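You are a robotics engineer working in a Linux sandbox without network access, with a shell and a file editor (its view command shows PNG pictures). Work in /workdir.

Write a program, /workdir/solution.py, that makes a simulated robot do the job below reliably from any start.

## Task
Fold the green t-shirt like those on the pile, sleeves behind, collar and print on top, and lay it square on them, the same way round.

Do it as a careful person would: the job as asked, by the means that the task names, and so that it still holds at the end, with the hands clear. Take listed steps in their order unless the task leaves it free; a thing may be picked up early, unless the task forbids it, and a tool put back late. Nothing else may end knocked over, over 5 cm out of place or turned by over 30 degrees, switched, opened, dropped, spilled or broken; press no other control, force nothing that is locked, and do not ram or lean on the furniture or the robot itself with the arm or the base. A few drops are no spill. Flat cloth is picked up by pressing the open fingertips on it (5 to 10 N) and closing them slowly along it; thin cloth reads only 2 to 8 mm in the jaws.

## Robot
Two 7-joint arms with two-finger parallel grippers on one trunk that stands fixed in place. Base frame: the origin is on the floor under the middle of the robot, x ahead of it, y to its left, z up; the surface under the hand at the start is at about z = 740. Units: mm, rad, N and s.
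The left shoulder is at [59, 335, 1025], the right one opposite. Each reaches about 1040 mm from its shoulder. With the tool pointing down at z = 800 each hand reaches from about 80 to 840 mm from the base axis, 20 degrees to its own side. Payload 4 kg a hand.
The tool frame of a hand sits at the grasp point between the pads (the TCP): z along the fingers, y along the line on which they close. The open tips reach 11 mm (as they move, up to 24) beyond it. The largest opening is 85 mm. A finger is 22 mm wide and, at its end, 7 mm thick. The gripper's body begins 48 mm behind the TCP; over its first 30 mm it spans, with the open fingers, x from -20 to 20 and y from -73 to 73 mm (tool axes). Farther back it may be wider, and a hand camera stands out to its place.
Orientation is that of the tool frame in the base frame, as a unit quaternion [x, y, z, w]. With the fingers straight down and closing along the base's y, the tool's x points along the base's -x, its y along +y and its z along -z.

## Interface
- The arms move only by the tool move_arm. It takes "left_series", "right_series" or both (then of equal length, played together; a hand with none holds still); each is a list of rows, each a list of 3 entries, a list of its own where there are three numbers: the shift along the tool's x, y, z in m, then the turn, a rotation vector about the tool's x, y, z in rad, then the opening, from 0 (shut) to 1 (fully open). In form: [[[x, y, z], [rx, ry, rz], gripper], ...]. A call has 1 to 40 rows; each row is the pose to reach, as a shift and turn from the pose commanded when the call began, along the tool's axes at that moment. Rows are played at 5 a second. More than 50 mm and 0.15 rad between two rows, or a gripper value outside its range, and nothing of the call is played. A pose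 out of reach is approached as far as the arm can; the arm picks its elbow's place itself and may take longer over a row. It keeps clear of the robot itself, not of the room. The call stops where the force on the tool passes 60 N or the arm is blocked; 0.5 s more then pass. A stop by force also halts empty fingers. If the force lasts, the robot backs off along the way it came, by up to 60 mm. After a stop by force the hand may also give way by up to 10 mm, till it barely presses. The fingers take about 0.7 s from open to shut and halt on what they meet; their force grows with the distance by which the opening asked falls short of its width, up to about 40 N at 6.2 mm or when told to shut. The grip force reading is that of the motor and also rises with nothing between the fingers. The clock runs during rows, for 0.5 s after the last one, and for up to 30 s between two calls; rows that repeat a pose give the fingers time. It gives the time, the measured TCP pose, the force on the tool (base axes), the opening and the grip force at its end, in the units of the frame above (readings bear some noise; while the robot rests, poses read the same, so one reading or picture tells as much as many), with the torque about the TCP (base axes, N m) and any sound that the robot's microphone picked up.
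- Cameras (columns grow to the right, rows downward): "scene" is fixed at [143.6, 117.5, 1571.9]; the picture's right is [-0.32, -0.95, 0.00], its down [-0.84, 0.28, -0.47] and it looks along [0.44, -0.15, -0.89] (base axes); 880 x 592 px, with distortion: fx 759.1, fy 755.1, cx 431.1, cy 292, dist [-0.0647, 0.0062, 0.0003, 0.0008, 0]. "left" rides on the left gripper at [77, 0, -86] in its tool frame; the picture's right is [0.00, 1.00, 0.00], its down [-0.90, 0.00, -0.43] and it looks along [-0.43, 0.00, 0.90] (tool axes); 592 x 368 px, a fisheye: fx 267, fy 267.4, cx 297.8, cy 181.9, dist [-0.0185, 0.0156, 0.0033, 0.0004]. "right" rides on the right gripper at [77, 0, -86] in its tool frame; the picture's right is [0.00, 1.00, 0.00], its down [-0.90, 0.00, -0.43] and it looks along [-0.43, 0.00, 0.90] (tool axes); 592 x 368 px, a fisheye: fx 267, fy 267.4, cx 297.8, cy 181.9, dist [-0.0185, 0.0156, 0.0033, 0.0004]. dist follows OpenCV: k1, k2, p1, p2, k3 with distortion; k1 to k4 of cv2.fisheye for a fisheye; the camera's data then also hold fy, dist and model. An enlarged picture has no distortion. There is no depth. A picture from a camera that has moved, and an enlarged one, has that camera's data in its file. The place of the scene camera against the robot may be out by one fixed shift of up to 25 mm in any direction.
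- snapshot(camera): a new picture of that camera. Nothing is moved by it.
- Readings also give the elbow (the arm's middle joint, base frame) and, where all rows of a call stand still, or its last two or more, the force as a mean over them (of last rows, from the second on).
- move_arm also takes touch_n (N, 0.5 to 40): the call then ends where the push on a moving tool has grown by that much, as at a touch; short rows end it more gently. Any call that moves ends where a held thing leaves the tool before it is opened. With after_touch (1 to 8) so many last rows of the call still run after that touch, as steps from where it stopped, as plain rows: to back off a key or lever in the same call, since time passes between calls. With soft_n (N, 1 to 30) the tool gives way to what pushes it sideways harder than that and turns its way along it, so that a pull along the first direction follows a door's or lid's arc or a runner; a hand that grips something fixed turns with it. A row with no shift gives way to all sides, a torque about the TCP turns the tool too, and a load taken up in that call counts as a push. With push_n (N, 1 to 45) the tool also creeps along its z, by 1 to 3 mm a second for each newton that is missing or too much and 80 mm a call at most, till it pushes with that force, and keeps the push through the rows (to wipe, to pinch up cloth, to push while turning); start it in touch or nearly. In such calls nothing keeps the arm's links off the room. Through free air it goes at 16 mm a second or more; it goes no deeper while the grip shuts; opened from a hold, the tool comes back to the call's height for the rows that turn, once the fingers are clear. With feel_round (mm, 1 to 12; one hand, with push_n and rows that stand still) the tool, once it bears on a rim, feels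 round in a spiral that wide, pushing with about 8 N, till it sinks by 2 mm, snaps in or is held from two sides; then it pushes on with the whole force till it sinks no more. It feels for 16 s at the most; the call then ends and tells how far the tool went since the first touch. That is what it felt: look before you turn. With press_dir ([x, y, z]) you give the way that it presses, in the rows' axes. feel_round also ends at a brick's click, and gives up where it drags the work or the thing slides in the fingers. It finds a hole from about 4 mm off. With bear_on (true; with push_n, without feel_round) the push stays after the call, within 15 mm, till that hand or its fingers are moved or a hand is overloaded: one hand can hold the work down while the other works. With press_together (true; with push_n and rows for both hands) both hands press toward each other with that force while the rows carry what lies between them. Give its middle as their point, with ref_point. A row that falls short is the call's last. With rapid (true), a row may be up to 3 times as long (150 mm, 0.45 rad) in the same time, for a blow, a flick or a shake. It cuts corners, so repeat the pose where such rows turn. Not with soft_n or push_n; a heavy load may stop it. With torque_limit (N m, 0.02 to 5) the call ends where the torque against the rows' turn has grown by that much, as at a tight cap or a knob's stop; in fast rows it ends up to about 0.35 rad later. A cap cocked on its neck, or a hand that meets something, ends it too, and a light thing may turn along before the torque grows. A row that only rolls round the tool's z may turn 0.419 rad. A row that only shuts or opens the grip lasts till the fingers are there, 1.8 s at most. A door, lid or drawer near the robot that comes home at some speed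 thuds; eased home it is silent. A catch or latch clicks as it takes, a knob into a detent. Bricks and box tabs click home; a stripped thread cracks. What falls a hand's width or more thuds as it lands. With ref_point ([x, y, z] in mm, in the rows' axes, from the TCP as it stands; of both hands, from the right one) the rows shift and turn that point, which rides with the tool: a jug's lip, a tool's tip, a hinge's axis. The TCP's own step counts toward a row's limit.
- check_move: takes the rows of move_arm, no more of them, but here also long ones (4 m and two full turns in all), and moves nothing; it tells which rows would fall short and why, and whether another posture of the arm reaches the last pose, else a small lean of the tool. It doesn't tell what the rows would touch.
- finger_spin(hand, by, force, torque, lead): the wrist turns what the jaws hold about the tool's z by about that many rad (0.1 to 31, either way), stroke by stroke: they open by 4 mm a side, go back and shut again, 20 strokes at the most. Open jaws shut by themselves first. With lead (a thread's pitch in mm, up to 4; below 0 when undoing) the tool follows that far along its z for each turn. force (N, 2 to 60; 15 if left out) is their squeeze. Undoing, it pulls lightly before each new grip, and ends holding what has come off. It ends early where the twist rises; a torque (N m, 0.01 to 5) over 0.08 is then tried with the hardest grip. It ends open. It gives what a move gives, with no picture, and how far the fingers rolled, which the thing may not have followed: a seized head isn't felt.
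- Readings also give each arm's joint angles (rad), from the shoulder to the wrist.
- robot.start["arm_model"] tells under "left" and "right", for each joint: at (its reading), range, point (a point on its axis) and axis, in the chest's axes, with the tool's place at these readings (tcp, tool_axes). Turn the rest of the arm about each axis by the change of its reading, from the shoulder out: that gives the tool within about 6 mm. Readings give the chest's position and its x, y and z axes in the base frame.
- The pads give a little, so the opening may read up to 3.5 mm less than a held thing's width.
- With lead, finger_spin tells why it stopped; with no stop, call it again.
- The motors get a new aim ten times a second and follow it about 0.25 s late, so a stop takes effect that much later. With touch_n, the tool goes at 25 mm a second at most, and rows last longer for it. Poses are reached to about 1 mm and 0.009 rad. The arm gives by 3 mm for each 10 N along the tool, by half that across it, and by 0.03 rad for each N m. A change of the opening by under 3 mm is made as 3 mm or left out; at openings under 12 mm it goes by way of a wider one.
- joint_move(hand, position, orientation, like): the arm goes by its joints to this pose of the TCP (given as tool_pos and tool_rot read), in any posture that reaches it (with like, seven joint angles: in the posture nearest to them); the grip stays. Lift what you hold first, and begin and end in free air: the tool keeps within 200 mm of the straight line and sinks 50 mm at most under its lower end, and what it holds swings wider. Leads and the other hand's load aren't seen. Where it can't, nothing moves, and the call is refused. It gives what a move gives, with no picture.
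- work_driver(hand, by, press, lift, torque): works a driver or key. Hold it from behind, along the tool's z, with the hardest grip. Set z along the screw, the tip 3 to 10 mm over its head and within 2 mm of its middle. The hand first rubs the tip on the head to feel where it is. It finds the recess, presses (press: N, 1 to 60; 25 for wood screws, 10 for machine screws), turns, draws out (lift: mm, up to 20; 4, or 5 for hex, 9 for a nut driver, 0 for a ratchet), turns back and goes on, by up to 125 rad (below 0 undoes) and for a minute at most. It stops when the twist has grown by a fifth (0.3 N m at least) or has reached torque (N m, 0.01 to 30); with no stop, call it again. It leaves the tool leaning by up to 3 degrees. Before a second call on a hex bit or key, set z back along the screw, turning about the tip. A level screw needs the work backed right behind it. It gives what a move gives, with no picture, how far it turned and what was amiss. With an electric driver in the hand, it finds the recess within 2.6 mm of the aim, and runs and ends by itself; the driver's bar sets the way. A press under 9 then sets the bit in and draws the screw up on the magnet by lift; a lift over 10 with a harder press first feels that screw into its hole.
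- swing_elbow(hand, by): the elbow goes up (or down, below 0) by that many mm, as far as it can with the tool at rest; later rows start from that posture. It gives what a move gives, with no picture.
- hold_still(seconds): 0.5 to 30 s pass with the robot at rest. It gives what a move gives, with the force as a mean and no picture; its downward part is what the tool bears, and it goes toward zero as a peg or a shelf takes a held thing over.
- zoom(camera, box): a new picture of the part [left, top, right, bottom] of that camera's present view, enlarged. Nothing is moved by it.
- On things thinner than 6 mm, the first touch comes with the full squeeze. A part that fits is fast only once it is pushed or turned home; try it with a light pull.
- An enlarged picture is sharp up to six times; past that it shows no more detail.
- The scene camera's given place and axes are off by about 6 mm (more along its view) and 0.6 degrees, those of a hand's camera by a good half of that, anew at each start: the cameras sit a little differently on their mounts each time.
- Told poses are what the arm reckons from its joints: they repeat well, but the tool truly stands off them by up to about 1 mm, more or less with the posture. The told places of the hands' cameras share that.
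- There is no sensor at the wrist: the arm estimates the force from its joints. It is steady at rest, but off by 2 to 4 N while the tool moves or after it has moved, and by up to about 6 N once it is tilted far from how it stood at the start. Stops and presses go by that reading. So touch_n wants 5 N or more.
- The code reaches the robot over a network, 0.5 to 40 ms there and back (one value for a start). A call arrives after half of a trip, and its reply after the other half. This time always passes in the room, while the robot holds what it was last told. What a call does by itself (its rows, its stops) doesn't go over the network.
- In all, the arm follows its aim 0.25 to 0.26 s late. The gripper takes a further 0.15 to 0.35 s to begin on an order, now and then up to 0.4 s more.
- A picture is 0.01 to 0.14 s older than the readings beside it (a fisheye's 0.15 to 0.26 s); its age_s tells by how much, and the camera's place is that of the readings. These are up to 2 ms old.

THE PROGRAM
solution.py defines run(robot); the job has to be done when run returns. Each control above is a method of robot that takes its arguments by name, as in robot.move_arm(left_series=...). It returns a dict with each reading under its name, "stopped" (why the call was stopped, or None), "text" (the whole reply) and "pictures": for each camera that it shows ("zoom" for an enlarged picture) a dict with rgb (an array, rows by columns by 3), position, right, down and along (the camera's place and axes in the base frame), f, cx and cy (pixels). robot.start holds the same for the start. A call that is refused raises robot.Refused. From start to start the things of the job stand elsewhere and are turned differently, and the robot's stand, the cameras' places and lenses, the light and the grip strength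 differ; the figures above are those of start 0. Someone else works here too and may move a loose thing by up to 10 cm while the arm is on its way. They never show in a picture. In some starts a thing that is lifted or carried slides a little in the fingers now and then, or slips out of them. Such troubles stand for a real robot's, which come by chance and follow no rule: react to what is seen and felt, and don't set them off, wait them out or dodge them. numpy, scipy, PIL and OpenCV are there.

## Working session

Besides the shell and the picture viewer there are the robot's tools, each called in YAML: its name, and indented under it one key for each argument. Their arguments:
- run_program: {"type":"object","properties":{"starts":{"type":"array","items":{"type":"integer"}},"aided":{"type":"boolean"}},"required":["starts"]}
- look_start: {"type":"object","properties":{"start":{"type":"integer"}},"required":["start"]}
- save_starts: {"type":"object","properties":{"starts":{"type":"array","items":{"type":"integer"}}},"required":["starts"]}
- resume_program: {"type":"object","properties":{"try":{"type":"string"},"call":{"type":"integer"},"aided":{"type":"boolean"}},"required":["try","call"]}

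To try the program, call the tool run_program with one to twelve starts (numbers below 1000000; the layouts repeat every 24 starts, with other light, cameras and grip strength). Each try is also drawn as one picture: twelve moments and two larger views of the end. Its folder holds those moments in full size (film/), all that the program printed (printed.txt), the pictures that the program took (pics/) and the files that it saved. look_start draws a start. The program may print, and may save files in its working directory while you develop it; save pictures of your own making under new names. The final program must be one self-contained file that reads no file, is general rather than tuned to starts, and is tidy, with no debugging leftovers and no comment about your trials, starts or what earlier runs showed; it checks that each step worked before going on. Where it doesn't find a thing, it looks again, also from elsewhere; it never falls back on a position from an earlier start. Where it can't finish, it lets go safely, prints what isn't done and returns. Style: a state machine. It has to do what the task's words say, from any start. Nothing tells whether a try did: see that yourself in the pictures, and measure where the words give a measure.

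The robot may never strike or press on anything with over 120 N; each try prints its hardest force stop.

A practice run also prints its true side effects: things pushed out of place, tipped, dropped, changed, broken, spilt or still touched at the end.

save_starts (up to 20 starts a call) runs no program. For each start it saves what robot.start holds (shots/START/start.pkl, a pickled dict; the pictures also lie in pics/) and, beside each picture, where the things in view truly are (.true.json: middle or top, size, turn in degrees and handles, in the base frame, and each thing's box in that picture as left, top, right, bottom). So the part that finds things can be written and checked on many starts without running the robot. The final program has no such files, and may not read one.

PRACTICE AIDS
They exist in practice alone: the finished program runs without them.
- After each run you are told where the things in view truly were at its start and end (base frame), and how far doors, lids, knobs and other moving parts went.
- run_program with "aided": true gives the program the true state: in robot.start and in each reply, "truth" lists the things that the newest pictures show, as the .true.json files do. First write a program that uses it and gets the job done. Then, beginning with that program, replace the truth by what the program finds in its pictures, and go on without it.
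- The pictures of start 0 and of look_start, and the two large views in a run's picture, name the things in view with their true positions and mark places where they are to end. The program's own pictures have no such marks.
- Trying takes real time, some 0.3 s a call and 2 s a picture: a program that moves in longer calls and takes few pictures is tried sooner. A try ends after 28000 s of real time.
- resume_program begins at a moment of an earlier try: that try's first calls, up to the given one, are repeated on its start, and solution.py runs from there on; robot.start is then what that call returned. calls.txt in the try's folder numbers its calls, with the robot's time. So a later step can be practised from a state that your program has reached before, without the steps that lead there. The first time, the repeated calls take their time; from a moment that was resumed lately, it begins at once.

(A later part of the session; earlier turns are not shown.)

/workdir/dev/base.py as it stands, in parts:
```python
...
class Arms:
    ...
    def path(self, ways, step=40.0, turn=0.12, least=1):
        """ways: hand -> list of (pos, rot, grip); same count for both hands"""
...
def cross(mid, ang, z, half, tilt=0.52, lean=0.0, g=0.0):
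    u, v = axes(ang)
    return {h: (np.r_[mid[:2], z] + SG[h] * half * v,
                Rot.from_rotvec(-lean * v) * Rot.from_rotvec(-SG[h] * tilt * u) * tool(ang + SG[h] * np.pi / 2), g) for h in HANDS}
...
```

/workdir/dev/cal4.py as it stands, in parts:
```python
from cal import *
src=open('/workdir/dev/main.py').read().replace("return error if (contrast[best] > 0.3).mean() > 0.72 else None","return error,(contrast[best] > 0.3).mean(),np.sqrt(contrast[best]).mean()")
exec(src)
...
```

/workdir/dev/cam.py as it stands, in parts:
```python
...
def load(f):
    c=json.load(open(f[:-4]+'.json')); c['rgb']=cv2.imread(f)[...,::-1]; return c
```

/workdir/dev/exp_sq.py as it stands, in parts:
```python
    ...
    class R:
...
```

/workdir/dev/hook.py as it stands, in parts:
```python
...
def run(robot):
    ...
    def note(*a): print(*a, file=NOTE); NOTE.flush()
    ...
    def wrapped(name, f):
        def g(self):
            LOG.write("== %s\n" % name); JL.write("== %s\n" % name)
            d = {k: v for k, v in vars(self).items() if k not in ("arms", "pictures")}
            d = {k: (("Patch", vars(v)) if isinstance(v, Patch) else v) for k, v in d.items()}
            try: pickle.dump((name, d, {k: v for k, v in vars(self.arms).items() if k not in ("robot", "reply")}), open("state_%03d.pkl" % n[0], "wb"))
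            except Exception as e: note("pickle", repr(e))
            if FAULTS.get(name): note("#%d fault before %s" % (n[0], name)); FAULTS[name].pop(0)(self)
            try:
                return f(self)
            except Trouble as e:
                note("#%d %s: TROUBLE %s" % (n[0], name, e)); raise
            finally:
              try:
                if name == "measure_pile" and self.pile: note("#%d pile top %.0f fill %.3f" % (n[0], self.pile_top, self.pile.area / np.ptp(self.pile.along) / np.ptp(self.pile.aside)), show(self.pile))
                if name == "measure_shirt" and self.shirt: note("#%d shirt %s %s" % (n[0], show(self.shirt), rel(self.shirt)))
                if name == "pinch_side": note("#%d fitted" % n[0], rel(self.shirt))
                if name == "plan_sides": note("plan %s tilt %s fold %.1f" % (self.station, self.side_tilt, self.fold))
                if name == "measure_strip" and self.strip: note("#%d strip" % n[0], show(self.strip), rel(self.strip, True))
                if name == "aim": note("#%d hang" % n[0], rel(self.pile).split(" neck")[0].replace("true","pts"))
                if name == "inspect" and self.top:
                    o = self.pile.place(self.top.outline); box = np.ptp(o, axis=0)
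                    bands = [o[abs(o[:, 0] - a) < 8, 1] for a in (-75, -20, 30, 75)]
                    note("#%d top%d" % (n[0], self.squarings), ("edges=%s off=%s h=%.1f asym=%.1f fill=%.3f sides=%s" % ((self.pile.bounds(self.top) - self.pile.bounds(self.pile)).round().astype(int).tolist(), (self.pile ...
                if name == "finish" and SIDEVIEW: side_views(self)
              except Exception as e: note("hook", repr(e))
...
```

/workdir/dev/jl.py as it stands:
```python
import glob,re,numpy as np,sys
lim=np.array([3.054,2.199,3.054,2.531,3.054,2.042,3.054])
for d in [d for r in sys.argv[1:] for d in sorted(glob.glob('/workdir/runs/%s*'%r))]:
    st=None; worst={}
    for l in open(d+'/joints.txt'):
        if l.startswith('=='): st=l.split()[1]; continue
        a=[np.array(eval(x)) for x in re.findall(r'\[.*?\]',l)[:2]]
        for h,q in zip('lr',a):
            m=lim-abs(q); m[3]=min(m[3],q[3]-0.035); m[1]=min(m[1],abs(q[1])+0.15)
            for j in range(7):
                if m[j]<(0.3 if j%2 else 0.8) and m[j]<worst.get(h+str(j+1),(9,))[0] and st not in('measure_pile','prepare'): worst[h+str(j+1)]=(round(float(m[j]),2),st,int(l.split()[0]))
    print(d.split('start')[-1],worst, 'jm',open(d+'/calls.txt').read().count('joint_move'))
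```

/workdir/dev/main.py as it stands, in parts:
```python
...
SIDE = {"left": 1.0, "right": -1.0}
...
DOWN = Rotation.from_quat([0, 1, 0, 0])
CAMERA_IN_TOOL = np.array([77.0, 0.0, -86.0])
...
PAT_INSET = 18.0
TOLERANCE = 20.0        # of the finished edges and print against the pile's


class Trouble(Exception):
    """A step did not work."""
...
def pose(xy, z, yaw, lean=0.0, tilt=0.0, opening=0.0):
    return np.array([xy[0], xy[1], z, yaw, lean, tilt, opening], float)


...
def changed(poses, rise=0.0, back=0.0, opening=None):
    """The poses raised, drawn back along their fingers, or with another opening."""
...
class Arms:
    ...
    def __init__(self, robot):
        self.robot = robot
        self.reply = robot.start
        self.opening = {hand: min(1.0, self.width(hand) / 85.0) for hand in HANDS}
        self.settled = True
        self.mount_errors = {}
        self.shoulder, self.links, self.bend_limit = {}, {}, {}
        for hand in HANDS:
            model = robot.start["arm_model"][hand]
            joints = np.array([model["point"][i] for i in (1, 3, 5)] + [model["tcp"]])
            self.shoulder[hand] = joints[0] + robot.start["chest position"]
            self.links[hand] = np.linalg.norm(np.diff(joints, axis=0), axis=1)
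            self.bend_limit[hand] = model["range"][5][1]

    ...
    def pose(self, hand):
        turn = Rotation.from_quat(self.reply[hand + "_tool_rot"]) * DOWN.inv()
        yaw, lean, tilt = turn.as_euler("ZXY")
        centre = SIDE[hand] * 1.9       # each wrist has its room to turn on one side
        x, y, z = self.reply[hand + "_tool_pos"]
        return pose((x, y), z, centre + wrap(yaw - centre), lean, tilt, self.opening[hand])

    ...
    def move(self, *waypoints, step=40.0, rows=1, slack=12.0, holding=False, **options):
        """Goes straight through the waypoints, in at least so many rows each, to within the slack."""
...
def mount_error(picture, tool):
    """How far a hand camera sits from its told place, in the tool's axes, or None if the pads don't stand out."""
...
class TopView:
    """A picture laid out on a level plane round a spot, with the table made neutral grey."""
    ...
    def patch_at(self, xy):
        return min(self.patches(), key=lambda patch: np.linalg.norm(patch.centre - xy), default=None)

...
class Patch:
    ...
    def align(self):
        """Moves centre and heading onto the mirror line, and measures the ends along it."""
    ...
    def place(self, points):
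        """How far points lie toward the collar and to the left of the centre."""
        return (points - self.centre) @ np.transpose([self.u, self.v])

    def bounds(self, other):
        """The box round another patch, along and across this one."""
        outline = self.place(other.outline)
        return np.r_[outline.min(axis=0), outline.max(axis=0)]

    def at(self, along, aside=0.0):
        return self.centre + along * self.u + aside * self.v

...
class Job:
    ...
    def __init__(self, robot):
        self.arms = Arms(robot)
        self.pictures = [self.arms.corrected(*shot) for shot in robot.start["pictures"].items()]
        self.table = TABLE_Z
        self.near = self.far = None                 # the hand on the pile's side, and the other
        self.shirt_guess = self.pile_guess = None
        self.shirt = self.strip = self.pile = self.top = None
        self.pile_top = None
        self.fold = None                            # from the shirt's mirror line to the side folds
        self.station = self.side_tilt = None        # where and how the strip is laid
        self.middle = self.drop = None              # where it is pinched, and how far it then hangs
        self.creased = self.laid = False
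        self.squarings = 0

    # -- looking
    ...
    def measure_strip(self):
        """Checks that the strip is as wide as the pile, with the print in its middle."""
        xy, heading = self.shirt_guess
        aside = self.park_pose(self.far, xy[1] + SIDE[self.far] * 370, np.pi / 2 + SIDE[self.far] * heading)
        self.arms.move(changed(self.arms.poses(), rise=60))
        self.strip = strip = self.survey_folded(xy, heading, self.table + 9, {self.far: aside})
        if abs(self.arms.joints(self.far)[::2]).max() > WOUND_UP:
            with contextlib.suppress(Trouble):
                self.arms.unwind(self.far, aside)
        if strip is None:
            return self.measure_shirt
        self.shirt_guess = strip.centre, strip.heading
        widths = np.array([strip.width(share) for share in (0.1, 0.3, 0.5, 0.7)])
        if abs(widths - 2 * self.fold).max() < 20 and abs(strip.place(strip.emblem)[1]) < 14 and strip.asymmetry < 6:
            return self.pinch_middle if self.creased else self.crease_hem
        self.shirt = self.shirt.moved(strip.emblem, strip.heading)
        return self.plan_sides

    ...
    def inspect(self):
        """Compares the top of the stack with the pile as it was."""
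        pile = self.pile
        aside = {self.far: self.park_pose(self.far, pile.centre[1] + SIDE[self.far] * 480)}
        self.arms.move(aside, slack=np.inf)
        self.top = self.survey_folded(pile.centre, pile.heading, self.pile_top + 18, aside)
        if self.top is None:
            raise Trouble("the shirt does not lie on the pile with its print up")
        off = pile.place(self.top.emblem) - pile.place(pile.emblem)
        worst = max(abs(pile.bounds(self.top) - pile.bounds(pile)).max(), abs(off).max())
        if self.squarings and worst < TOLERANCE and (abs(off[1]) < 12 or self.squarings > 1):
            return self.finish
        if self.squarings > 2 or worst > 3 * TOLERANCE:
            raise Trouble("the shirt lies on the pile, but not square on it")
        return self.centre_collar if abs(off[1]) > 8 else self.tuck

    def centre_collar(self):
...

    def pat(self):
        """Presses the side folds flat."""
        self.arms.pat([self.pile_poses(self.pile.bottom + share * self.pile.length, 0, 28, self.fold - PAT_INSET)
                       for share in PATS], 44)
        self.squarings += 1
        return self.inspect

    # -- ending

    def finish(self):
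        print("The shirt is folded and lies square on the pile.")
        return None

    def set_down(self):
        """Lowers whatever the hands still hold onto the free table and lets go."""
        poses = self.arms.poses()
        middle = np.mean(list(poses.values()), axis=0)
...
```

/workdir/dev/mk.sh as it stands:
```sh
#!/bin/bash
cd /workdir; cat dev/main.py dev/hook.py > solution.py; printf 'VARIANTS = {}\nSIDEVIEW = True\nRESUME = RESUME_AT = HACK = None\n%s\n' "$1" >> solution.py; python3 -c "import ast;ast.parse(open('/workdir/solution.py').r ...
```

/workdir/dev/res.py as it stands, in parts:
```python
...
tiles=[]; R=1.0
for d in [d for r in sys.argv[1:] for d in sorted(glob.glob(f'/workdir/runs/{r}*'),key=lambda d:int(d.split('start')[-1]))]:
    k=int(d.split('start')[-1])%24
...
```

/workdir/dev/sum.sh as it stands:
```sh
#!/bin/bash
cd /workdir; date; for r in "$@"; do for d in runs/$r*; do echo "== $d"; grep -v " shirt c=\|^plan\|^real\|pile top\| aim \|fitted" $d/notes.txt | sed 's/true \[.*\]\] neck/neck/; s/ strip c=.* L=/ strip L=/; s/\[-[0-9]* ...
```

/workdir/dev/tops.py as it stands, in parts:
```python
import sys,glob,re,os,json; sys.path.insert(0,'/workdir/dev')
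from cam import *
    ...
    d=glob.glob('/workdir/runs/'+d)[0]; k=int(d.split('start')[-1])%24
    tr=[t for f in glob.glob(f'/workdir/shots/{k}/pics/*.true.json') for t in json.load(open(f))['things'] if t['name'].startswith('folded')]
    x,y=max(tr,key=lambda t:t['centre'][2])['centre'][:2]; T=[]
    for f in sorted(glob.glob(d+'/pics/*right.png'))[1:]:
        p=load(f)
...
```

View /workdir/pics/a.png

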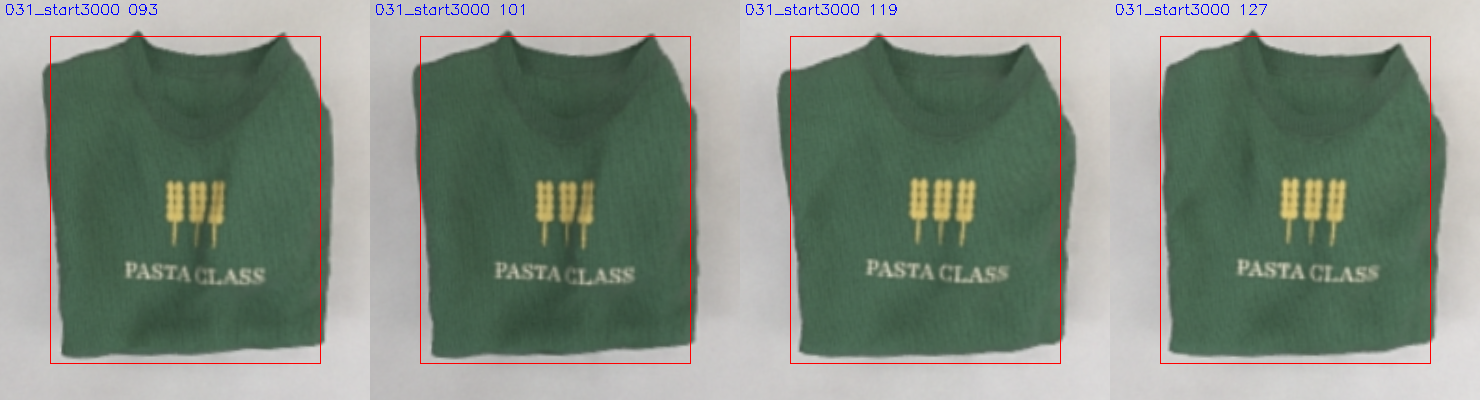

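```bash
cd /workdir && python3 - <<'E'
s=open('dev/main.py').read()
def rep(a,b):
    global s
    assert s.count(a)==1,(s.count(a),a); s=s.replace(a,b)
rep('''TOLERANCE = 20.0        # of the finished edges and print against the pile's
''','''TRIM_TILT = 0.3         # the fingers overhang, so that the top layer cannot ride up on them
TRIM_DEPTH = 11.0       # within the pile's edge, as the cloth springs back
FLUSH = 6.0             # an edge that sticks out further is pushed in
MOST_OVERHANG = 14.0
TOLERANCE = 20.0        # of the finished edges and print against the pile's
''')
rep("        self.squarings = 0\n","        self.squarings = self.trims = 0\n")
rep('''        """Checks that the strip is as wide as the pile, with the print in its middle."""''','''        """Checks that the strip is straight and as wide as the pile."""''')
rep(" and abs(strip.place(strip.emblem)[1]) < 14 and strip.asymmetry < 6:"," and strip.asymmetry < 6:")
rep('''        off = pile.place(self.top.emblem) - pile.place(pile.emblem)
        worst = max(abs(pile.bounds(self.top) - pile.bounds(pile)).max(), abs(off).max())
        if self.squarings and worst < TOLERANCE and (abs(off[1]) < 12 or self.squarings > 1):
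            return self.finish
        if self.squarings > 2 or worst > 3 * TOLERANCE:
            raise Trouble("the shirt lies on the pile, but not square on it")
        return self.centre_collar if abs(off[1]) > 8 else self.tuck
''','''        off = abs(pile.place(self.top.emblem) - pile.place(pile.emblem))
        overhang = pile.overhang(self.top)
        worst = max(abs(overhang).max(), off.max())
        if worst < 3 * TOLERANCE:
            if self.squarings == 0 or (self.squarings == 1 and (off[1] > 12 or worst > TOLERANCE)):
                return self.centre_collar if off[1] > 8 else self.tuck
            if overhang[:, 1].max() > FLUSH and self.trims < 2:
                return self.trim
        if worst > TOLERANCE or overhang.max() > MOST_OVERHANG:
            raise Trouble("the shirt lies on the pile, but not square on it")
        return self.finish
''')
rep('''    def bounds(self, other):
        """The box round another patch, along and across this one."""
        outline = self.place(other.outline)
        return np.r_[outline.min(axis=0), outline.max(axis=0)]
''','''    def overhang(self, other):
        """How far another patch reaches beyond this one: [[lower end, right], [collar end, left]]."""
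        mine, theirs = self.place(self.outline), self.place(other.outline)
        return np.array([mine.min(axis=0) - theirs.min(axis=0), theirs.max(axis=0) - mine.max(axis=0)])
''')
rep('''    # -- ending
''','''    def trim(self):
        """Pushes each side in with the near hand, at the place where it sticks out most."""
        pile, hand = self.pile, self.near
        outline = pile.place(self.top.outline)
        for side, overhang in zip((-1, 1), pile.overhang(self.top)[:, 1]):
            if overhang > FLUSH:
                along, aside = outline[(side * outline[:, 1]).argmax()]
                outside, inside = ({hand: pose(pile.at(along, aside + side * reach), self.pile_top + 26,
                                               pile.heading + SIDE[hand] * np.pi / 2, 0.0,
                                               -SIDE[hand] * side * TRIM_TILT, 0.5)}
                                   for reach in (30, 5 - overhang - TRIM_DEPTH))
                self.arms.move(changed(outside, rise=100), outside)
                self.arms.move(inside, inside, changed(outside, rise=5), step=10)
                self.arms.move(changed(outside, rise=100))
        self.trims += 1
        return self.inspect

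    # -- ending
''')
open('dev/main.py','w').write(s)
h=open('dev/hook.py').read()
h=h.replace("(self.pile.bounds(self.top) - self.pile.bounds(self.pile)).round()","(self.pile.overhang(self.top) * [[-1], [1]]).ravel().round()").replace('note("#%d top%d" % (n[0], self.squarings)','note("#%d top%d%d" % (n[0], self.squarings, self.trims)')
h=h.replace('''if name == "measure_pile" and self.pile:''','''if name == "measure_pile": note("mounts", self.arms.mount_errors)
                if name == "measure_pile" and self.pile:''')
open('dev/hook.py','w').write(h)
E
cat > dev/meas.py <<'E'
import sys,glob,json,os; sys.path.insert(0,'/workdir/dev')
from cam import load
exec(open('/workdir/dev/main.py').read())
def L(f):
    p=load(f); p={k:(np.array(v) if isinstance(v,list) else v) for k,v in p.items()}
    p['rgb']=cv2.imread(f)[...,::-1].copy()
    a=np.array([-0.4305,0,0.9026]); Rt=np.c_[[0,1.,0],np.cross(a,[0,1.,0]),a]
    p['R']=R=Rotation.from_matrix(np.c_[p["right"],p["down"],p["along"]]@Rt.T)
    p['tool']=np.r_[p["position"]-R.apply(CAMERA_IN_TOOL),(R*DOWN.inv()).as_euler("ZXY"),1]; return p
def bounds(a,b):
    o=a.place(b.outline); return np.r_[o.min(0),o.max(0)]
for d in [d for r in sys.argv[1:] for d in sorted(glob.glob(f'/workdir/runs/{r}*'))]:
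  try:
    k=int(d.split('start')[-1])%24
    tr=[t for f in glob.glob(f'/workdir/shots/{k}/pics/*.true.json') for t in json.load(open(f))['things'] if t['name'].startswith('folded')]
    c=np.array(max(tr,key=lambda t:t['centre'][2])['centre'][:2],float)
    ps=[L(f) for f in sorted(glob.glob(d+'/pics/*right.png'))]
    e=mount_error(ps[0],ps[0]['tool']); ps=ps[1:]
    for p in ps: p['position']=p['position']+p['R'].apply(e)
    over=[np.linalg.norm(p['position'][:2]-c)<45 for p in ps]
    i=over.index(True)
    while over[i+1]: i+=1
    def P(p,z):
        q=TopView(p,z,c,290,1.0).patch_at(c); q.align(); return q
    a,b=P(ps[i],789),P(ps[-1],821)
    A,B=bounds(a,a),bounds(a,b)
    (_,_),(w,h),_=cv2.minAreaRect(b.outline.astype(np.float32))
    hull=cv2.convexHull(a.outline.astype(np.float32))
    out=max(-cv2.pointPolygonTest(hull,(float(x),float(y)),True) for x,y in b.outline)
    box=max((A[:2]-B[:2]).max(),(B[2:]-A[2:]).max())
    print(os.path.basename(d),'edges',(B-A).round().astype(int),'dsize',((B[2:]-B[:2])-(A[2:]-A[:2])).round().astype(int),'print',(a.place(b.emblem)-a.place(a.emblem)).round().astype(int),
          'turn %.1f fill %.2f beyond box %.0f hull %.0f'%(np.degrees(b.heading-a.heading),b.area/w/h,box,out))
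  except Exception as e: print(os.path.basename(d),'no measure',repr(e))
E
grep -n "bounds" dev/main.py; bash dev/mk.sh 'SIDEVIEW=False'
```

```text
(no output)
```

run_program:
  starts: [3012,3000,3001,3013,3007,3011,3017,3004,3015,3020]
  aided: true

```text
start 3012: the program ran to its end; ended at 159 s after 89 calls; force stops 0; side effects: none; picture: runs/032_start3012/film.png
truly, at the start (base frame, mm): green t-shirt middle [548.0, 178.0, 742.0], its own corners (two of the hem, then the upper outer ends) [[343.0, 376.0, 742.0], [295.0, 47.0, 742.0], [625.0, -88.0, 743.0], [698.0, 411.0, 743.0]], the middle of its top edge [749.0, 149.0, 742.0], 100% lying open; folded green t-shirt middle [421.0, -299.0, 792.0], turned -90.0 degrees; folded green t-shirt middle [427.0, -305.0, 771.0], turned -89.0 degrees; folded green t-shirt middle [430.0, -301.0, 750.0], turned -91.0 degrees
truly, at the end (base frame, mm): green t-shirt middle [412.0, -295.0, 815.0], its own corners (two of the hem, then the upper outer ends) [[518.0, -263.0, 813.0], [512.0, -315.0, 815.0], [449.0, -288.0, 807.0], [456.0, -344.0, 828.0]], the middle of its top edge [520.0, -296.0, 811.0], 26% lying open; folded green t-shirt middle [421.0, -299.0, 792.0], turned -90.0 degrees; folded green t-shirt middle [427.0, -305.0, 771.0], turned -89.0 degrees; folded green t-shirt middle [430.0, -301.0, 750.0], turned -91.0 degrees
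The shirt is folded and lies square on the pile.

start 3000: the program ran to its end; ended at 219 s after 127 calls; force stops 0; side effects: none; picture: runs/032_start3000/film.png
truly, at the start (base frame, mm): green t-shirt middle [532.0, -47.0, 742.0], its own corners (two of the hem, then the upper outer ends) [[297.0, 115.0, 742.0], [304.0, -218.0, 742.0], [652.0, -297.0, 742.0], [642.0, 208.0, 743.0]], the middle of its top edge [735.0, -43.0, 742.0], 100% lying open; folded green t-shirt middle [421.0, -449.0, 792.0], turned -90.0 degrees; folded green t-shirt middle [427.0, -455.0, 771.0], turned -89.0 degrees; folded green t-shirt middle [430.0, -451.0, 750.0], turned -91.0 degrees
truly, at the end (base frame, mm): green t-shirt middle [412.0, -448.0, 814.0], its own corners (two of the hem, then the upper outer ends) [[489.0, -428.0, 821.0], [502.0, -477.0, 812.0], [467.0, -433.0, 814.0], [478.0, -460.0, 825.0]], the middle of its top edge [522.0, -463.0, 804.0], 28% lying open; folded green t-shirt middle [419.0, -453.0, 792.0], turned -93.0 degrees; folded green t-shirt middle [425.0, -453.0, 771.0], turned -90.0 degrees; folded green t-shirt middle [429.0, -449.0, 750.0], turned -92.0 degrees
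The shirt is folded and lies square on the pile.

start 3001: the program ran to its end; ended at 174 s after 97 calls; force stops 0; side effects: none; picture: runs/032_start3001/film.png
truly, at the start (base frame, mm): green t-shirt middle [513.0, 56.0, 742.0], its own corners (two of the hem, then the upper outer ends) [[284.0, 226.0, 742.0], [279.0, -107.0, 742.0], [624.0, -198.0, 743.0], [632.0, 307.0, 743.0]], the middle of its top edge [716.0, 53.0, 742.0], 100% lying open; folded green t-shirt middle [371.0, -399.0, 792.0], turned -90.0 degrees; folded green t-shirt middle [377.0, -405.0, 771.0], turned -89.0 degrees; folded green t-shirt middle [380.0, -400.0, 750.0], turned -91.0 degrees
truly, at the end (base frame, mm): green t-shirt middle [361.0, -391.0, 815.0], its own corners (two of the hem, then the upper outer ends) [[440.0, -370.0, 821.0], [449.0, -412.0, 813.0], [402.0, -356.0, 814.0], [431.0, -420.0, 823.0]], the middle of its top edge [472.0, -408.0, 804.0], 27% lying open; folded green t-shirt middle [371.0, -399.0, 792.0], turned -90.0 degrees; folded green t-shirt middle [377.0, -405.0, 771.0], turned -89.0 degrees; folded green t-shirt middle [380.0, -401.0, 750.0], turned -91.0 degrees
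The shirt is folded and lies square on the pile.

start 3013: the program ran to its end; ended at 164 s after 87 calls; force stops 0; side effects: none; picture: runs/032_start3013/film.png
truly, at the start (base frame, mm): green t-shirt middle [507.0, 91.0, 742.0], its own corners (two of the hem, then the upper outer ends) [[270.0, 250.0, 742.0], [282.0, -83.0, 742.0], [631.0, -157.0, 743.0], [613.0, 348.0, 743.0]], the middle of its top edge [710.0, 99.0, 742.0], 100% lying open; folded green t-shirt middle [421.0, -349.0, 792.0], turned -90.0 degrees; folded green t-shirt middle [427.0, -355.0, 771.0], turned -89.0 degrees; fusilli box middle [887.0, 530.0, 832.0], turned -99.0 degrees; folded green t-shirt middle [430.0, -350.0, 750.0], turned -91.0 degrees; penne box middle [895.0, 670.0, 832.0], turned -83.0 degrees
truly, at the end (base frame, mm): green t-shirt middle [411.0, -343.0, 817.0], its own corners (two of the hem, then the upper outer ends) [[518.0, -312.0, 812.0], [500.0, -348.0, 814.0], [456.0, -361.0, 822.0], [458.0, -391.0, 829.0]], the middle of its top edge [517.0, -347.0, 805.0], 26% lying open; folded green t-shirt middle [421.0, -349.0, 792.0], turned -90.0 degrees; folded green t-shirt middle [427.0, -355.0, 771.0], turned -89.0 degrees; folded green t-shirt middle [430.0, -350.0, 750.0], turned -91.0 degrees
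The shirt is folded and lies square on the pile.

start 3007: the program ran to its end; ended at 153 s after 85 calls; force stops 0; side effects: none; picture: runs/032_start3007/film.png
truly, at the start (base frame, mm): green t-shirt middle [546.0, 90.0, 742.0], its own corners (two of the hem, then the upper outer ends) [[369.0, 314.0, 742.0], [277.0, -6.0, 742.0], [587.0, -184.0, 743.0], [726.0, 301.0, 743.0]], the middle of its top edge [741.0, 34.0, 742.0], 100% lying open; folded green t-shirt middle [421.0, -349.0, 792.0], turned -90.0 degrees; folded green t-shirt middle [427.0, -355.0, 771.0], turned -89.0 degrees; folded green t-shirt middle [430.0, -351.0, 750.0], turned -91.0 degrees
truly, at the end (base frame, mm): green t-shirt middle [413.0, -345.0, 815.0], its own corners (two of the hem, then the upper outer ends) [[515.0, -318.0, 808.0], [510.0, -372.0, 812.0], [463.0, -317.0, 811.0], [465.0, -385.0, 831.0]], the middle of its top edge [525.0, -347.0, 805.0], 27% lying open; folded green t-shirt middle [421.0, -349.0, 792.0], turned -90.0 degrees; folded green t-shirt middle [427.0, -355.0, 771.0], turned -89.0 degrees; folded green t-shirt middle [430.0, -351.0, 750.0], turned -91.0 degrees
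The shirt is folded and lies square on the pile.

start 3011: the program ran to its end; ended at 188 s after 106 calls; force stops 0; side effects: none; picture: runs/032_start3011/film.png
truly, at the start (base frame, mm): green t-shirt middle [456.0, 51.0, 742.0], its own corners (two of the hem, then the upper outer ends) [[211.0, 197.0, 742.0], [239.0, -135.0, 742.0], [592.0, -191.0, 743.0], [549.0, 312.0, 743.0]], the middle of its top edge [658.0, 67.0, 742.0], 100% lying open; folded green t-shirt middle [371.0, -399.0, 792.0], turned -90.0 degrees; folded green t-shirt middle [377.0, -405.0, 771.0], turned -89.0 degrees; fusilli box middle [837.0, 480.0, 832.0], turned -99.0 degrees; folded green t-shirt middle [380.0, -401.0, 750.0], turned -91.0 degrees
truly, at the end (base frame, mm): green t-shirt middle [364.0, -394.0, 814.0], its own corners (two of the hem, then the upper outer ends) [[468.0, -344.0, 806.0], [462.0, -420.0, 812.0], [417.0, -377.0, 808.0], [417.0, -420.0, 824.0]], the middle of its top edge [473.0, -400.0, 808.0], 28% lying open; folded green t-shirt middle [371.0, -399.0, 792.0], turned -90.0 degrees; folded green t-shirt middle [377.0, -405.0, 771.0], turned -89.0 degrees; folded green t-shirt middle [380.0, -401.0, 750.0], turned -91.0 degrees
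The shirt is folded and lies square on the pile.

start 3017: the program ran to its end; ended at 163 s after 95 calls; force stops 0; side effects: none; picture: runs/032_start3017/film.png
truly, at the start (base frame, mm): green t-shirt middle [557.0, 126.0, 742.0], its own corners (two of the hem, then the upper outer ends) [[310.0, 268.0, 742.0], [343.0, -63.0, 742.0], [696.0, -114.0, 743.0], [646.0, 388.0, 743.0]], the middle of its top edge [759.0, 146.0, 742.0], 100% lying open; folded green t-shirt middle [421.0, -349.0, 792.0], turned -90.0 degrees; folded green t-shirt middle [427.0, -355.0, 771.0], turned -89.0 degrees; folded green t-shirt middle [430.0, -350.0, 750.0], turned -91.0 degrees
truly, at the end (base frame, mm): green t-shirt middle [416.0, -343.0, 815.0], its own corners (two of the hem, then the upper outer ends) [[516.0, -284.0, 809.0], [504.0, -374.0, 817.0], [457.0, -316.0, 814.0], [458.0, -390.0, 829.0]], the middle of its top edge [528.0, -343.0, 806.0], 27% lying open; folded green t-shirt middle [421.0, -349.0, 792.0], turned -90.0 degrees; folded green t-shirt middle [427.0, -355.0, 771.0], turned -89.0 degrees; folded green t-shirt middle [430.0, -350.0, 750.0], turned -91.0 degrees
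The shirt is folded and lies square on the pile.

start 3004: the program ran to its end; ended at 153 s after 88 calls; force stops 0; side effects: none; picture: runs/032_start3004/film.png
truly, at the start (base frame, mm): green t-shirt middle [516.0, 60.0, 742.0], its own corners (two of the hem, then the upper outer ends) [[295.0, 240.0, 742.0], [275.0, -92.0, 742.0], [615.0, -199.0, 743.0], [646.0, 305.0, 743.0]], the middle of its top edge [719.0, 48.0, 742.0], 100% lying open; folded green t-shirt middle [371.0, -399.0, 792.0], turned -90.0 degrees; folded green t-shirt middle [377.0, -405.0, 771.0], turned -89.0 degrees; folded green t-shirt middle [380.0, -400.0, 750.0], turned -91.0 degrees
truly, at the end (base frame, mm): green t-shirt middle [362.0, -394.0, 815.0], its own corners (two of the hem, then the upper outer ends) [[464.0, -361.0, 807.0], [459.0, -411.0, 813.0], [396.0, -385.0, 808.0], [399.0, -447.0, 825.0]], the middle of its top edge [474.0, -397.0, 806.0], 27% lying open; folded green t-shirt middle [371.0, -399.0, 792.0], turned -90.0 degrees; folded green t-shirt middle [377.0, -405.0, 771.0], turned -89.0 degrees; folded green t-shirt middle [380.0, -400.0, 750.0], turned -91.0 degrees
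The shirt is folded and lies square on the pile.

start 3015: the program ran to its end; ended at 162 s after 95 calls; force stops 0; side effects: none; picture: runs/032_start3015/film.png
truly, at the start (base frame, mm): green t-shirt middle [470.0, 64.0, 742.0], its own corners (two of the hem, then the upper outer ends) [[230.0, 217.0, 742.0], [248.0, -116.0, 742.0], [599.0, -182.0, 743.0], [571.0, 322.0, 743.0]], the middle of its top edge [673.0, 75.0, 742.0], 100% lying open; folded green t-shirt middle [371.0, -399.0, 792.0], turned -90.0 degrees; folded green t-shirt middle [377.0, -405.0, 771.0], turned -89.0 degrees; folded green t-shirt middle [380.0, -400.0, 750.0], turned -91.0 degrees
truly, at the end (base frame, mm): green t-shirt middle [359.0, -395.0, 816.0], its own corners (two of the hem, then the upper outer ends) [[447.0, -364.0, 812.0], [434.0, -409.0, 810.0], [419.0, -378.0, 814.0], [417.0, -430.0, 834.0]], the middle of its top edge [474.0, -401.0, 804.0], 27% lying open; folded green t-shirt middle [371.0, -399.0, 792.0], turned -90.0 degrees; folded green t-shirt middle [377.0, -405.0, 771.0], turned -89.0 degrees; folded green t-shirt middle [380.0, -400.0, 750.0], turned -91.0 degrees
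The shirt is folded and lies square on the pile.

start 3020: the program ran to its end; ended at 178 s after 99 calls; force stops 0; side effects: none; picture: runs/032_start3020/film.png
truly, at the start (base frame, mm): green t-shirt middle [505.0, 40.0, 742.0], its own corners (two of the hem, then the upper outer ends) [[240.0, 144.0, 742.0], [321.0, -179.0, 742.0], [678.0, -177.0, 743.0], [554.0, 312.0, 743.0]], the middle of its top edge [702.0, 89.0, 742.0], 100% lying open; folded green t-shirt middle [371.0, -399.0, 792.0], turned -90.0 degrees; folded green t-shirt middle [377.0, -405.0, 771.0], turned -89.0 degrees; folded green t-shirt middle [380.0, -401.0, 750.0], turned -91.0 degrees
truly, at the end (base frame, mm): green t-shirt middle [365.0, -397.0, 814.0], its own corners (two of the hem, then the upper outer ends) [[469.0, -367.0, 811.0], [466.0, -424.0, 809.0], [425.0, -388.0, 817.0], [408.0, -436.0, 825.0]], the middle of its top edge [475.0, -394.0, 808.0], 27% lying open; folded green t-shirt middle [371.0, -399.0, 792.0], turned -90.0 degrees; folded green t-shirt middle [377.0, -405.0, 771.0], turned -89.0 degrees; folded green t-shirt middle [380.0, -401.0, 750.0], turned -91.0 degrees
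The shirt is folded and lies square on the pile.
```

```bash
cd /workdir && bash dev/sum.sh 032 | grep -v "hang\|^mounts" | sed 's/ hem \[.* top / top /'; python3 dev/meas.py 032; python3 dev/jl.py 032
```

```text
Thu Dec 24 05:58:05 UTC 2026
== runs/032_start3000
#31 strip L=436 asym=2.7 emb=[111,0] sides=[[-90,93],[-92,90],[-93,91],[-91,91],[-84,93]] top 763
#46 strip L=434 asym=2.7 emb=[111,0] sides=[[-93,93],[-94,94],[-95,92],[-91,92],[-84,94]] top 763
#67 top00 edges=[2,-6,5,26] off=[2,-3] h=3.2 asym=4.0 fill=0.824 sides=[[-86,86],[-92,99],[-96,113],[-92,118]] top 846
#88 top10 edges=[2,-2,1,9] off=[4,-5] h=1.1 asym=2.6 fill=0.893 sides=[[-89,90],[-91,99],[-92,101],[-88,100]] top 837
#95 top11 edges=[0,-9,0,0] off=[2,-13] h=-1.4 asym=2.7 fill=0.893 sides=[[-95,84],[-98,91],[-100,89],[-96,91]] top 837
#120 top21 edges=[-1,-1,2,6] off=[3,-5] h=-1.3 asym=2.8 fill=0.893 sides=[[-87,94],[-91,97],[-90,98],[-89,93]] top 836
#127 top22 edges=[-2,-5,3,1] off=[3,-9] h=-2.0 asym=3.1 fill=0.890 sides=[[-89,91],[-94,92],[-93,92],[-93,91]] top 836
== runs/032_start3001
#28 strip L=438 asym=2.7 emb=[115,-4] sides=[[-92,93],[-93,92],[-93,91],[-90,90],[-83,91]] top 764
#44 strip L=437 asym=2.8 emb=[114,-4] sides=[[-91,94],[-93,92],[-93,91],[-90,90],[-83,92]] top 764
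#65 top00 edges=[-1,-3,-2,6] off=[3,-15] h=-0.2 asym=3.3 fill=0.885 sides=[[-86,87],[-90,87],[-93,93],[-87,96]] top 840
#90 top10 edges=[-2,5,2,8] off=[6,-6] h=1.1 asym=2.9 fill=0.902 sides=[[-84,91],[-84,92],[-86,98],[-83,98]] top 835
#97 top11 edges=[-2,4,2,3] off=[6,-7] h=0.1 asym=2.4 fill=0.913 sides=[[-85,91],[-85,91],[-86,94],[-83,92]] top 835
== runs/032_start3004
#31 strip L=434 asym=2.6 emb=[113,0] sides=[[-90,92],[-91,90],[-92,90],[-89,89],[-83,90]] top 765
#46 strip L=433 asym=2.6 emb=[113,0] sides=[[-92,93],[-94,93],[-94,93],[-89,89],[-83,91]] top 765
#67 top00 edges=[5,1,10,5] off=[6,-4] h=1.7 asym=2.9 fill=0.886 sides=[[-89,89],[-90,89],[-90,93],[-81,96]] top 837
#88 top10 edges=[4,1,6,5] off=[6,-4] h=2.0 asym=2.3 fill=0.885 sides=[[-89,90],[-85,90],[-86,93],[-81,95]] top 835
== runs/032_start3007
#28 strip L=436 asym=2.8 emb=[112,-1] sides=[[-87,89],[-89,89],[-91,89],[-89,88],[-83,90]] top 766
#43 strip L=434 asym=3.3 emb=[112,-1] sides=[[-87,91],[-91,91],[-94,90],[-90,88],[-83,89]] top 765
#64 top00 edges=[3,-1,10,5] off=[4,-4] h=2.1 asym=2.3 fill=0.870 sides=[[-88,83],[-89,88],[-91,95],[-84,96]] top 842
#85 top10 edges=[4,0,5,5] off=[5,-5] h=2.7 asym=2.7 fill=0.893 sides=[[-90,85],[-89,88],[-87,96],[-82,95]] top 837
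== runs/032_start3011
#32 strip L=438 asym=2.2 emb=[111,2] sides=[[-91,92],[-92,92],[-94,92],[-92,91],[-86,92]] top 765
#47 strip L=437 asym=2.5 emb=[110,2] sides=[[-92,93],[-94,93],[-95,93],[-92,91],[-86,93]] top 765
#68 top00 edges=[4,-15,4,16] off=[4,-5] h=-0.6 asym=1.7 fill=0.846 sides=[[-83,87],[-94,93],[-103,103],[-104,106]] top 840
#89 top10 edges=[3,-6,0,17] off=[4,-6] h=0.4 asym=2.2 fill=0.875 sides=[[-84,91],[-93,94],[-96,103],[-96,107]] top 833
#99 top11 edges=[3,-1,1,13] off=[4,-5] h=0.5 asym=2.4 fill=0.885 sides=[[-84,91],[-91,95],[-91,98],[-85,104]] top 838
#106 top12 edges=[3,-1,1,10] off=[4,-4] h=-0.1 asym=2.1 fill=0.895 sides=[[-84,91],[-90,94],[-91,97],[-85,101]] top 840
== runs/032_start3012
#32 strip L=433 asym=2.3 emb=[115,2] sides=[[-90,92],[-91,90],[-91,89],[-88,87],[-83,88]] top 767
#47 strip L=432 asym=2.6 emb=[114,1] sides=[[-90,94],[-92,91],[-93,89],[-88,87],[-84,88]] top 767
#68 top00 edges=[2,3,4,8] off=[0,2] h=1.7 asym=2.0 fill=0.884 sides=[[-84,86],[-85,89],[-87,94],[-83,99]] top 840
#89 top10 edges=[2,3,0,5] off=[0,-1] h=1.1 asym=2.0 fill=0.897 sides=[[-85,85],[-86,86],[-87,91],[-85,95]] top 838
== runs/032_start3013
#30 strip L=435 asym=2.8 emb=[115,0] sides=[[-90,91],[-92,92],[-92,91],[-88,88],[-82,89]] top 767
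#45 strip L=434 asym=2.5 emb=[114,0] sides=[[-90,90],[-92,92],[-93,91],[-89,88],[-82,89]] top 766
#66 top00 edges=[3,2,2,6] off=[4,-4] h=2.5 asym=2.8 fill=0.878 sides=[[-87,88],[-83,88],[-81,94],[-81,96]] top 844
#87 top10 edges=[2,5,0,5] off=[4,-4] h=1.4 asym=2.6 fill=0.895 sides=[[-85,89],[-82,88],[-81,93],[-81,94]] top 842
== runs/032_start3015
#31 strip L=443 asym=2.1 emb=[113,0] sides=[[-92,92],[-93,93],[-94,93],[-92,91],[-86,93]] top 765
#46 strip L=442 asym=2.5 emb=[113,0] sides=[[-93,95],[-94,94],[-95,93],[-92,91],[-86,93]] top 765
#67 top00 edges=[-1,1,6,8] off=[7,-4] h=1.7 asym=4.3 fill=0.870 sides=[[-88,89],[-90,90],[-87,98],[-81,98]] top 844
#88 top10 edges=[-2,0,6,8] off=[9,-3] h=0.7 asym=3.6 fill=0.878 sides=[[-88,92],[-89,90],[-87,98],[-82,99]] top 839
#95 top11 edges=[-2,1,5,2] off=[8,-4] h=0.4 asym=3.3 fill=0.896 sides=[[-88,92],[-89,89],[-87,91],[-81,92]] top 840
== runs/032_start3017
#31 strip L=438 asym=2.2 emb=[112,0] sides=[[-89,89],[-91,91],[-93,91],[-90,89],[-86,89]] top 767
#46 strip L=433 asym=3.0 emb=[111,0] sides=[[-89,93],[-92,91],[-94,91],[-90,89],[-86,90]] top 767
#67 top00 edges=[6,-2,10,14] off=[5,1] h=1.7 asym=2.7 fill=0.860 sides=[[-86,88],[-89,95],[-92,101],[-89,105]] top 839
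#88 top10 edges=[6,0,6,10] off=[7,1] h=1.9 asym=1.9 fill=0.883 sides=[[-86,90],[-87,93],[-91,100],[-88,101]] top 834
#95 top11 edges=[6,0,6,3] off=[7,1] h=0.9 asym=2.3 fill=0.906 sides=[[-86,90],[-87,94],[-91,94],[-88,94]] top 836
== runs/032_start3020
#31 strip L=438 asym=2.5 emb=[111,3] sides=[[-90,91],[-91,91],[-93,91],[-92,91],[-87,93]] top 769
#47 strip L=436 asym=2.5 emb=[111,3] sides=[[-91,91],[-93,92],[-94,93],[-92,91],[-87,93]] top 769
#68 top00 edges=[3,-16,6,7] off=[6,-1] h=-0.6 asym=4.0 fill=0.860 sides=[[-89,90],[-98,88],[-102,91],[-106,98]] top 841
#89 top10 edges=[2,-9,3,7] off=[4,0] h=0.6 asym=3.1 fill=0.889 sides=[[-89,91],[-96,91],[-99,95],[-96,98]] top 833
#99 top11 edges=[3,-5,4,4] off=[4,0] h=0.9 asym=2.7 fill=0.900 sides=[[-89,92],[-95,91],[-93,92],[-89,95]] top 836
032_start3000 edges [-2 -4  3  1] dsize [5 5] print [ 3 -9] turn -2.3 fill 0.90 beyond box 4 hull 6
032_start3001 edges [-1  5  2  3] dsize [ 3 -2] print [ 6 -7] turn 0.3 fill 0.92 beyond box 3 hull 10
032_start3004 edges [4 1 5 5] dsize [1 4] print [ 6 -4] turn 2.0 fill 0.92 beyond box 5 hull 8
032_start3007 edges [4 0 4 5] dsize [0 6] print [ 5 -5] turn 2.9 fill 0.91 beyond box 5 hull 7
032_start3011 edges [ 3 -1  2 10] dsize [-1 11] print [ 4 -4] turn 0.2 fill 0.90 beyond box 10 hull 10
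032_start3012 edges [2 2 0 6] dsize [-2  3] print [ 0 -1] turn 1.0 fill 0.90 beyond box 6 hull 6
032_start3013 edges [2 5 0 5] dsize [-2  0] print [ 4 -4] turn 1.7 fill 0.91 beyond box 5 hull 8
032_start3015 edges [-2  1  6  2] dsize [8 1] print [ 8 -4] turn 0.3 fill 0.90 beyond box 6 hull 13
032_start3017 edges [6 0 7 4] dsize [2 4] print [7 1] turn 1.0 fill 0.91 beyond box 7 hull 10
032_start3020 edges [ 2 -4  4  4] dsize [2 8] print [4 0] turn 0.9 fill 0.91 beyond box 4 hull 9
3000 {'l4': (0.2, 'pinch_middle', 47)} jm 0
3001 {'r2': (0.29, 'fold_sides', 21), 'l7': (0.55, 'measure_strip', 40), 'l4': (0.13, 'pinch_middle', 45), 'l5': (0.4, 'measure_strip', 41), 'l2': (0.29, 'carry', 53), 'r7': (0.79, 'lay', 61)} jm 1
3004 {'r2': (0.29, 'fold_sides', 24), 'l4': (0.11, 'pinch_middle', 47)} jm 0
3007 {'l4': (0.27, 'crease_hem', 30), 'l5': (0.74, 'pinch_middle', 49), 'r7': (0.43, 'lay', 58)} jm 0
3011 {'l4': (0.17, 'pinch_middle', 48), 'r7': (0.71, 'lay', 64)} jm 1
3012 {'r4': (-0.02, 'measure_strip', 45), 'r6': (0.1, 'measure_strip', 45), 'l4': (0.29, 'crease_hem', 34)} jm 1
3013 {'l7': (0.68, 'measure_strip', 26), 'l5': (0.33, 'measure_strip', 27), 'l4': (0.25, 'crease_hem', 32), 'r7': (0.55, 'lay', 60)} jm 2
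3015 {'l7': (0.73, 'crease_hem', 37), 'l4': (0.12, 'pinch_middle', 47)} jm 0
3017 {'l4': (0.27, 'crease_hem', 34), 'l5': (0.74, 'pinch_middle', 52), 'r7': (0.57, 'lay', 61)} jm 0
3020 {'r2': (0.28, 'fold_sides', 24), 'l4': (0.13, 'pinch_middle', 48), 'l7': (0.7, 'measure_strip', 43), 'l5': (0.45, 'measure_strip', 44), 'r7': (0.58, 'lay', 64)} jm 1
```

View /workdir/pics/o.png

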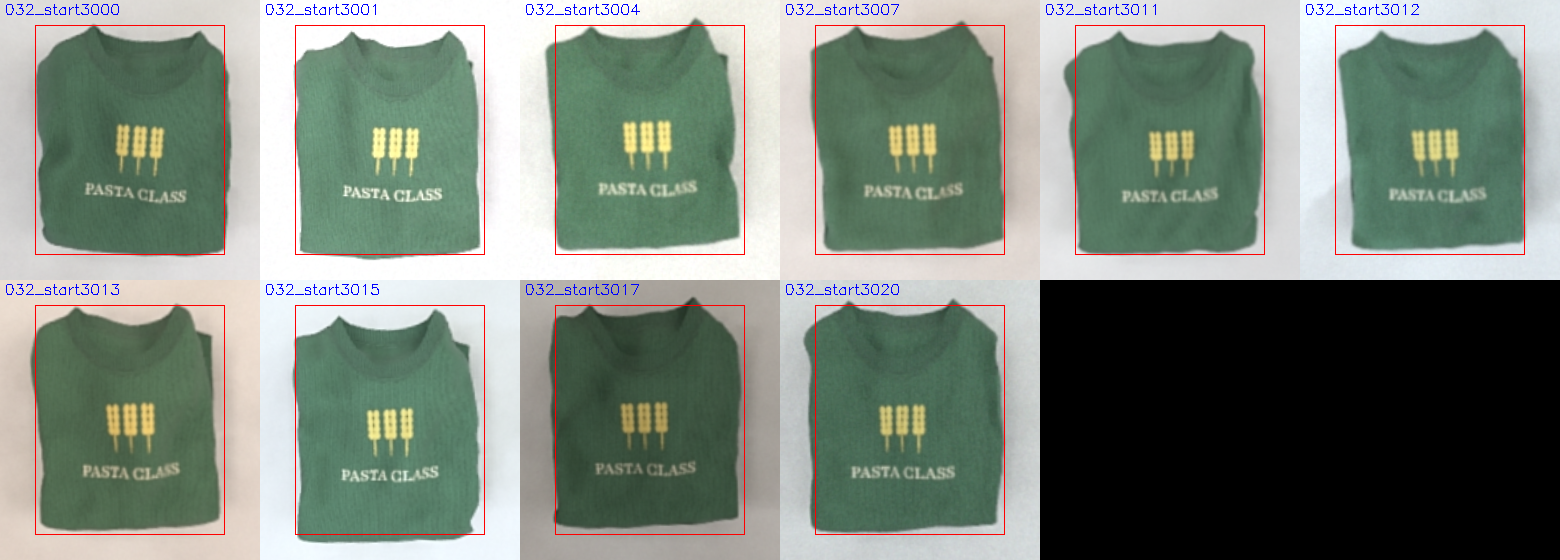

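```bash
cd /workdir && sed -i 's/(off\[1\] > 12 or worst > TOLERANCE)/(off[1] > 15 or worst > TOLERANCE)/' dev/main.py && cp dev/main.py dev/main_v4.py && bash dev/mk.sh 'SIDEVIEW=False; VARIANTS={"*":dict(CREASES=(0.13,0.19,0.255,0.72,0.79))}'
```

```text
(no output)
```

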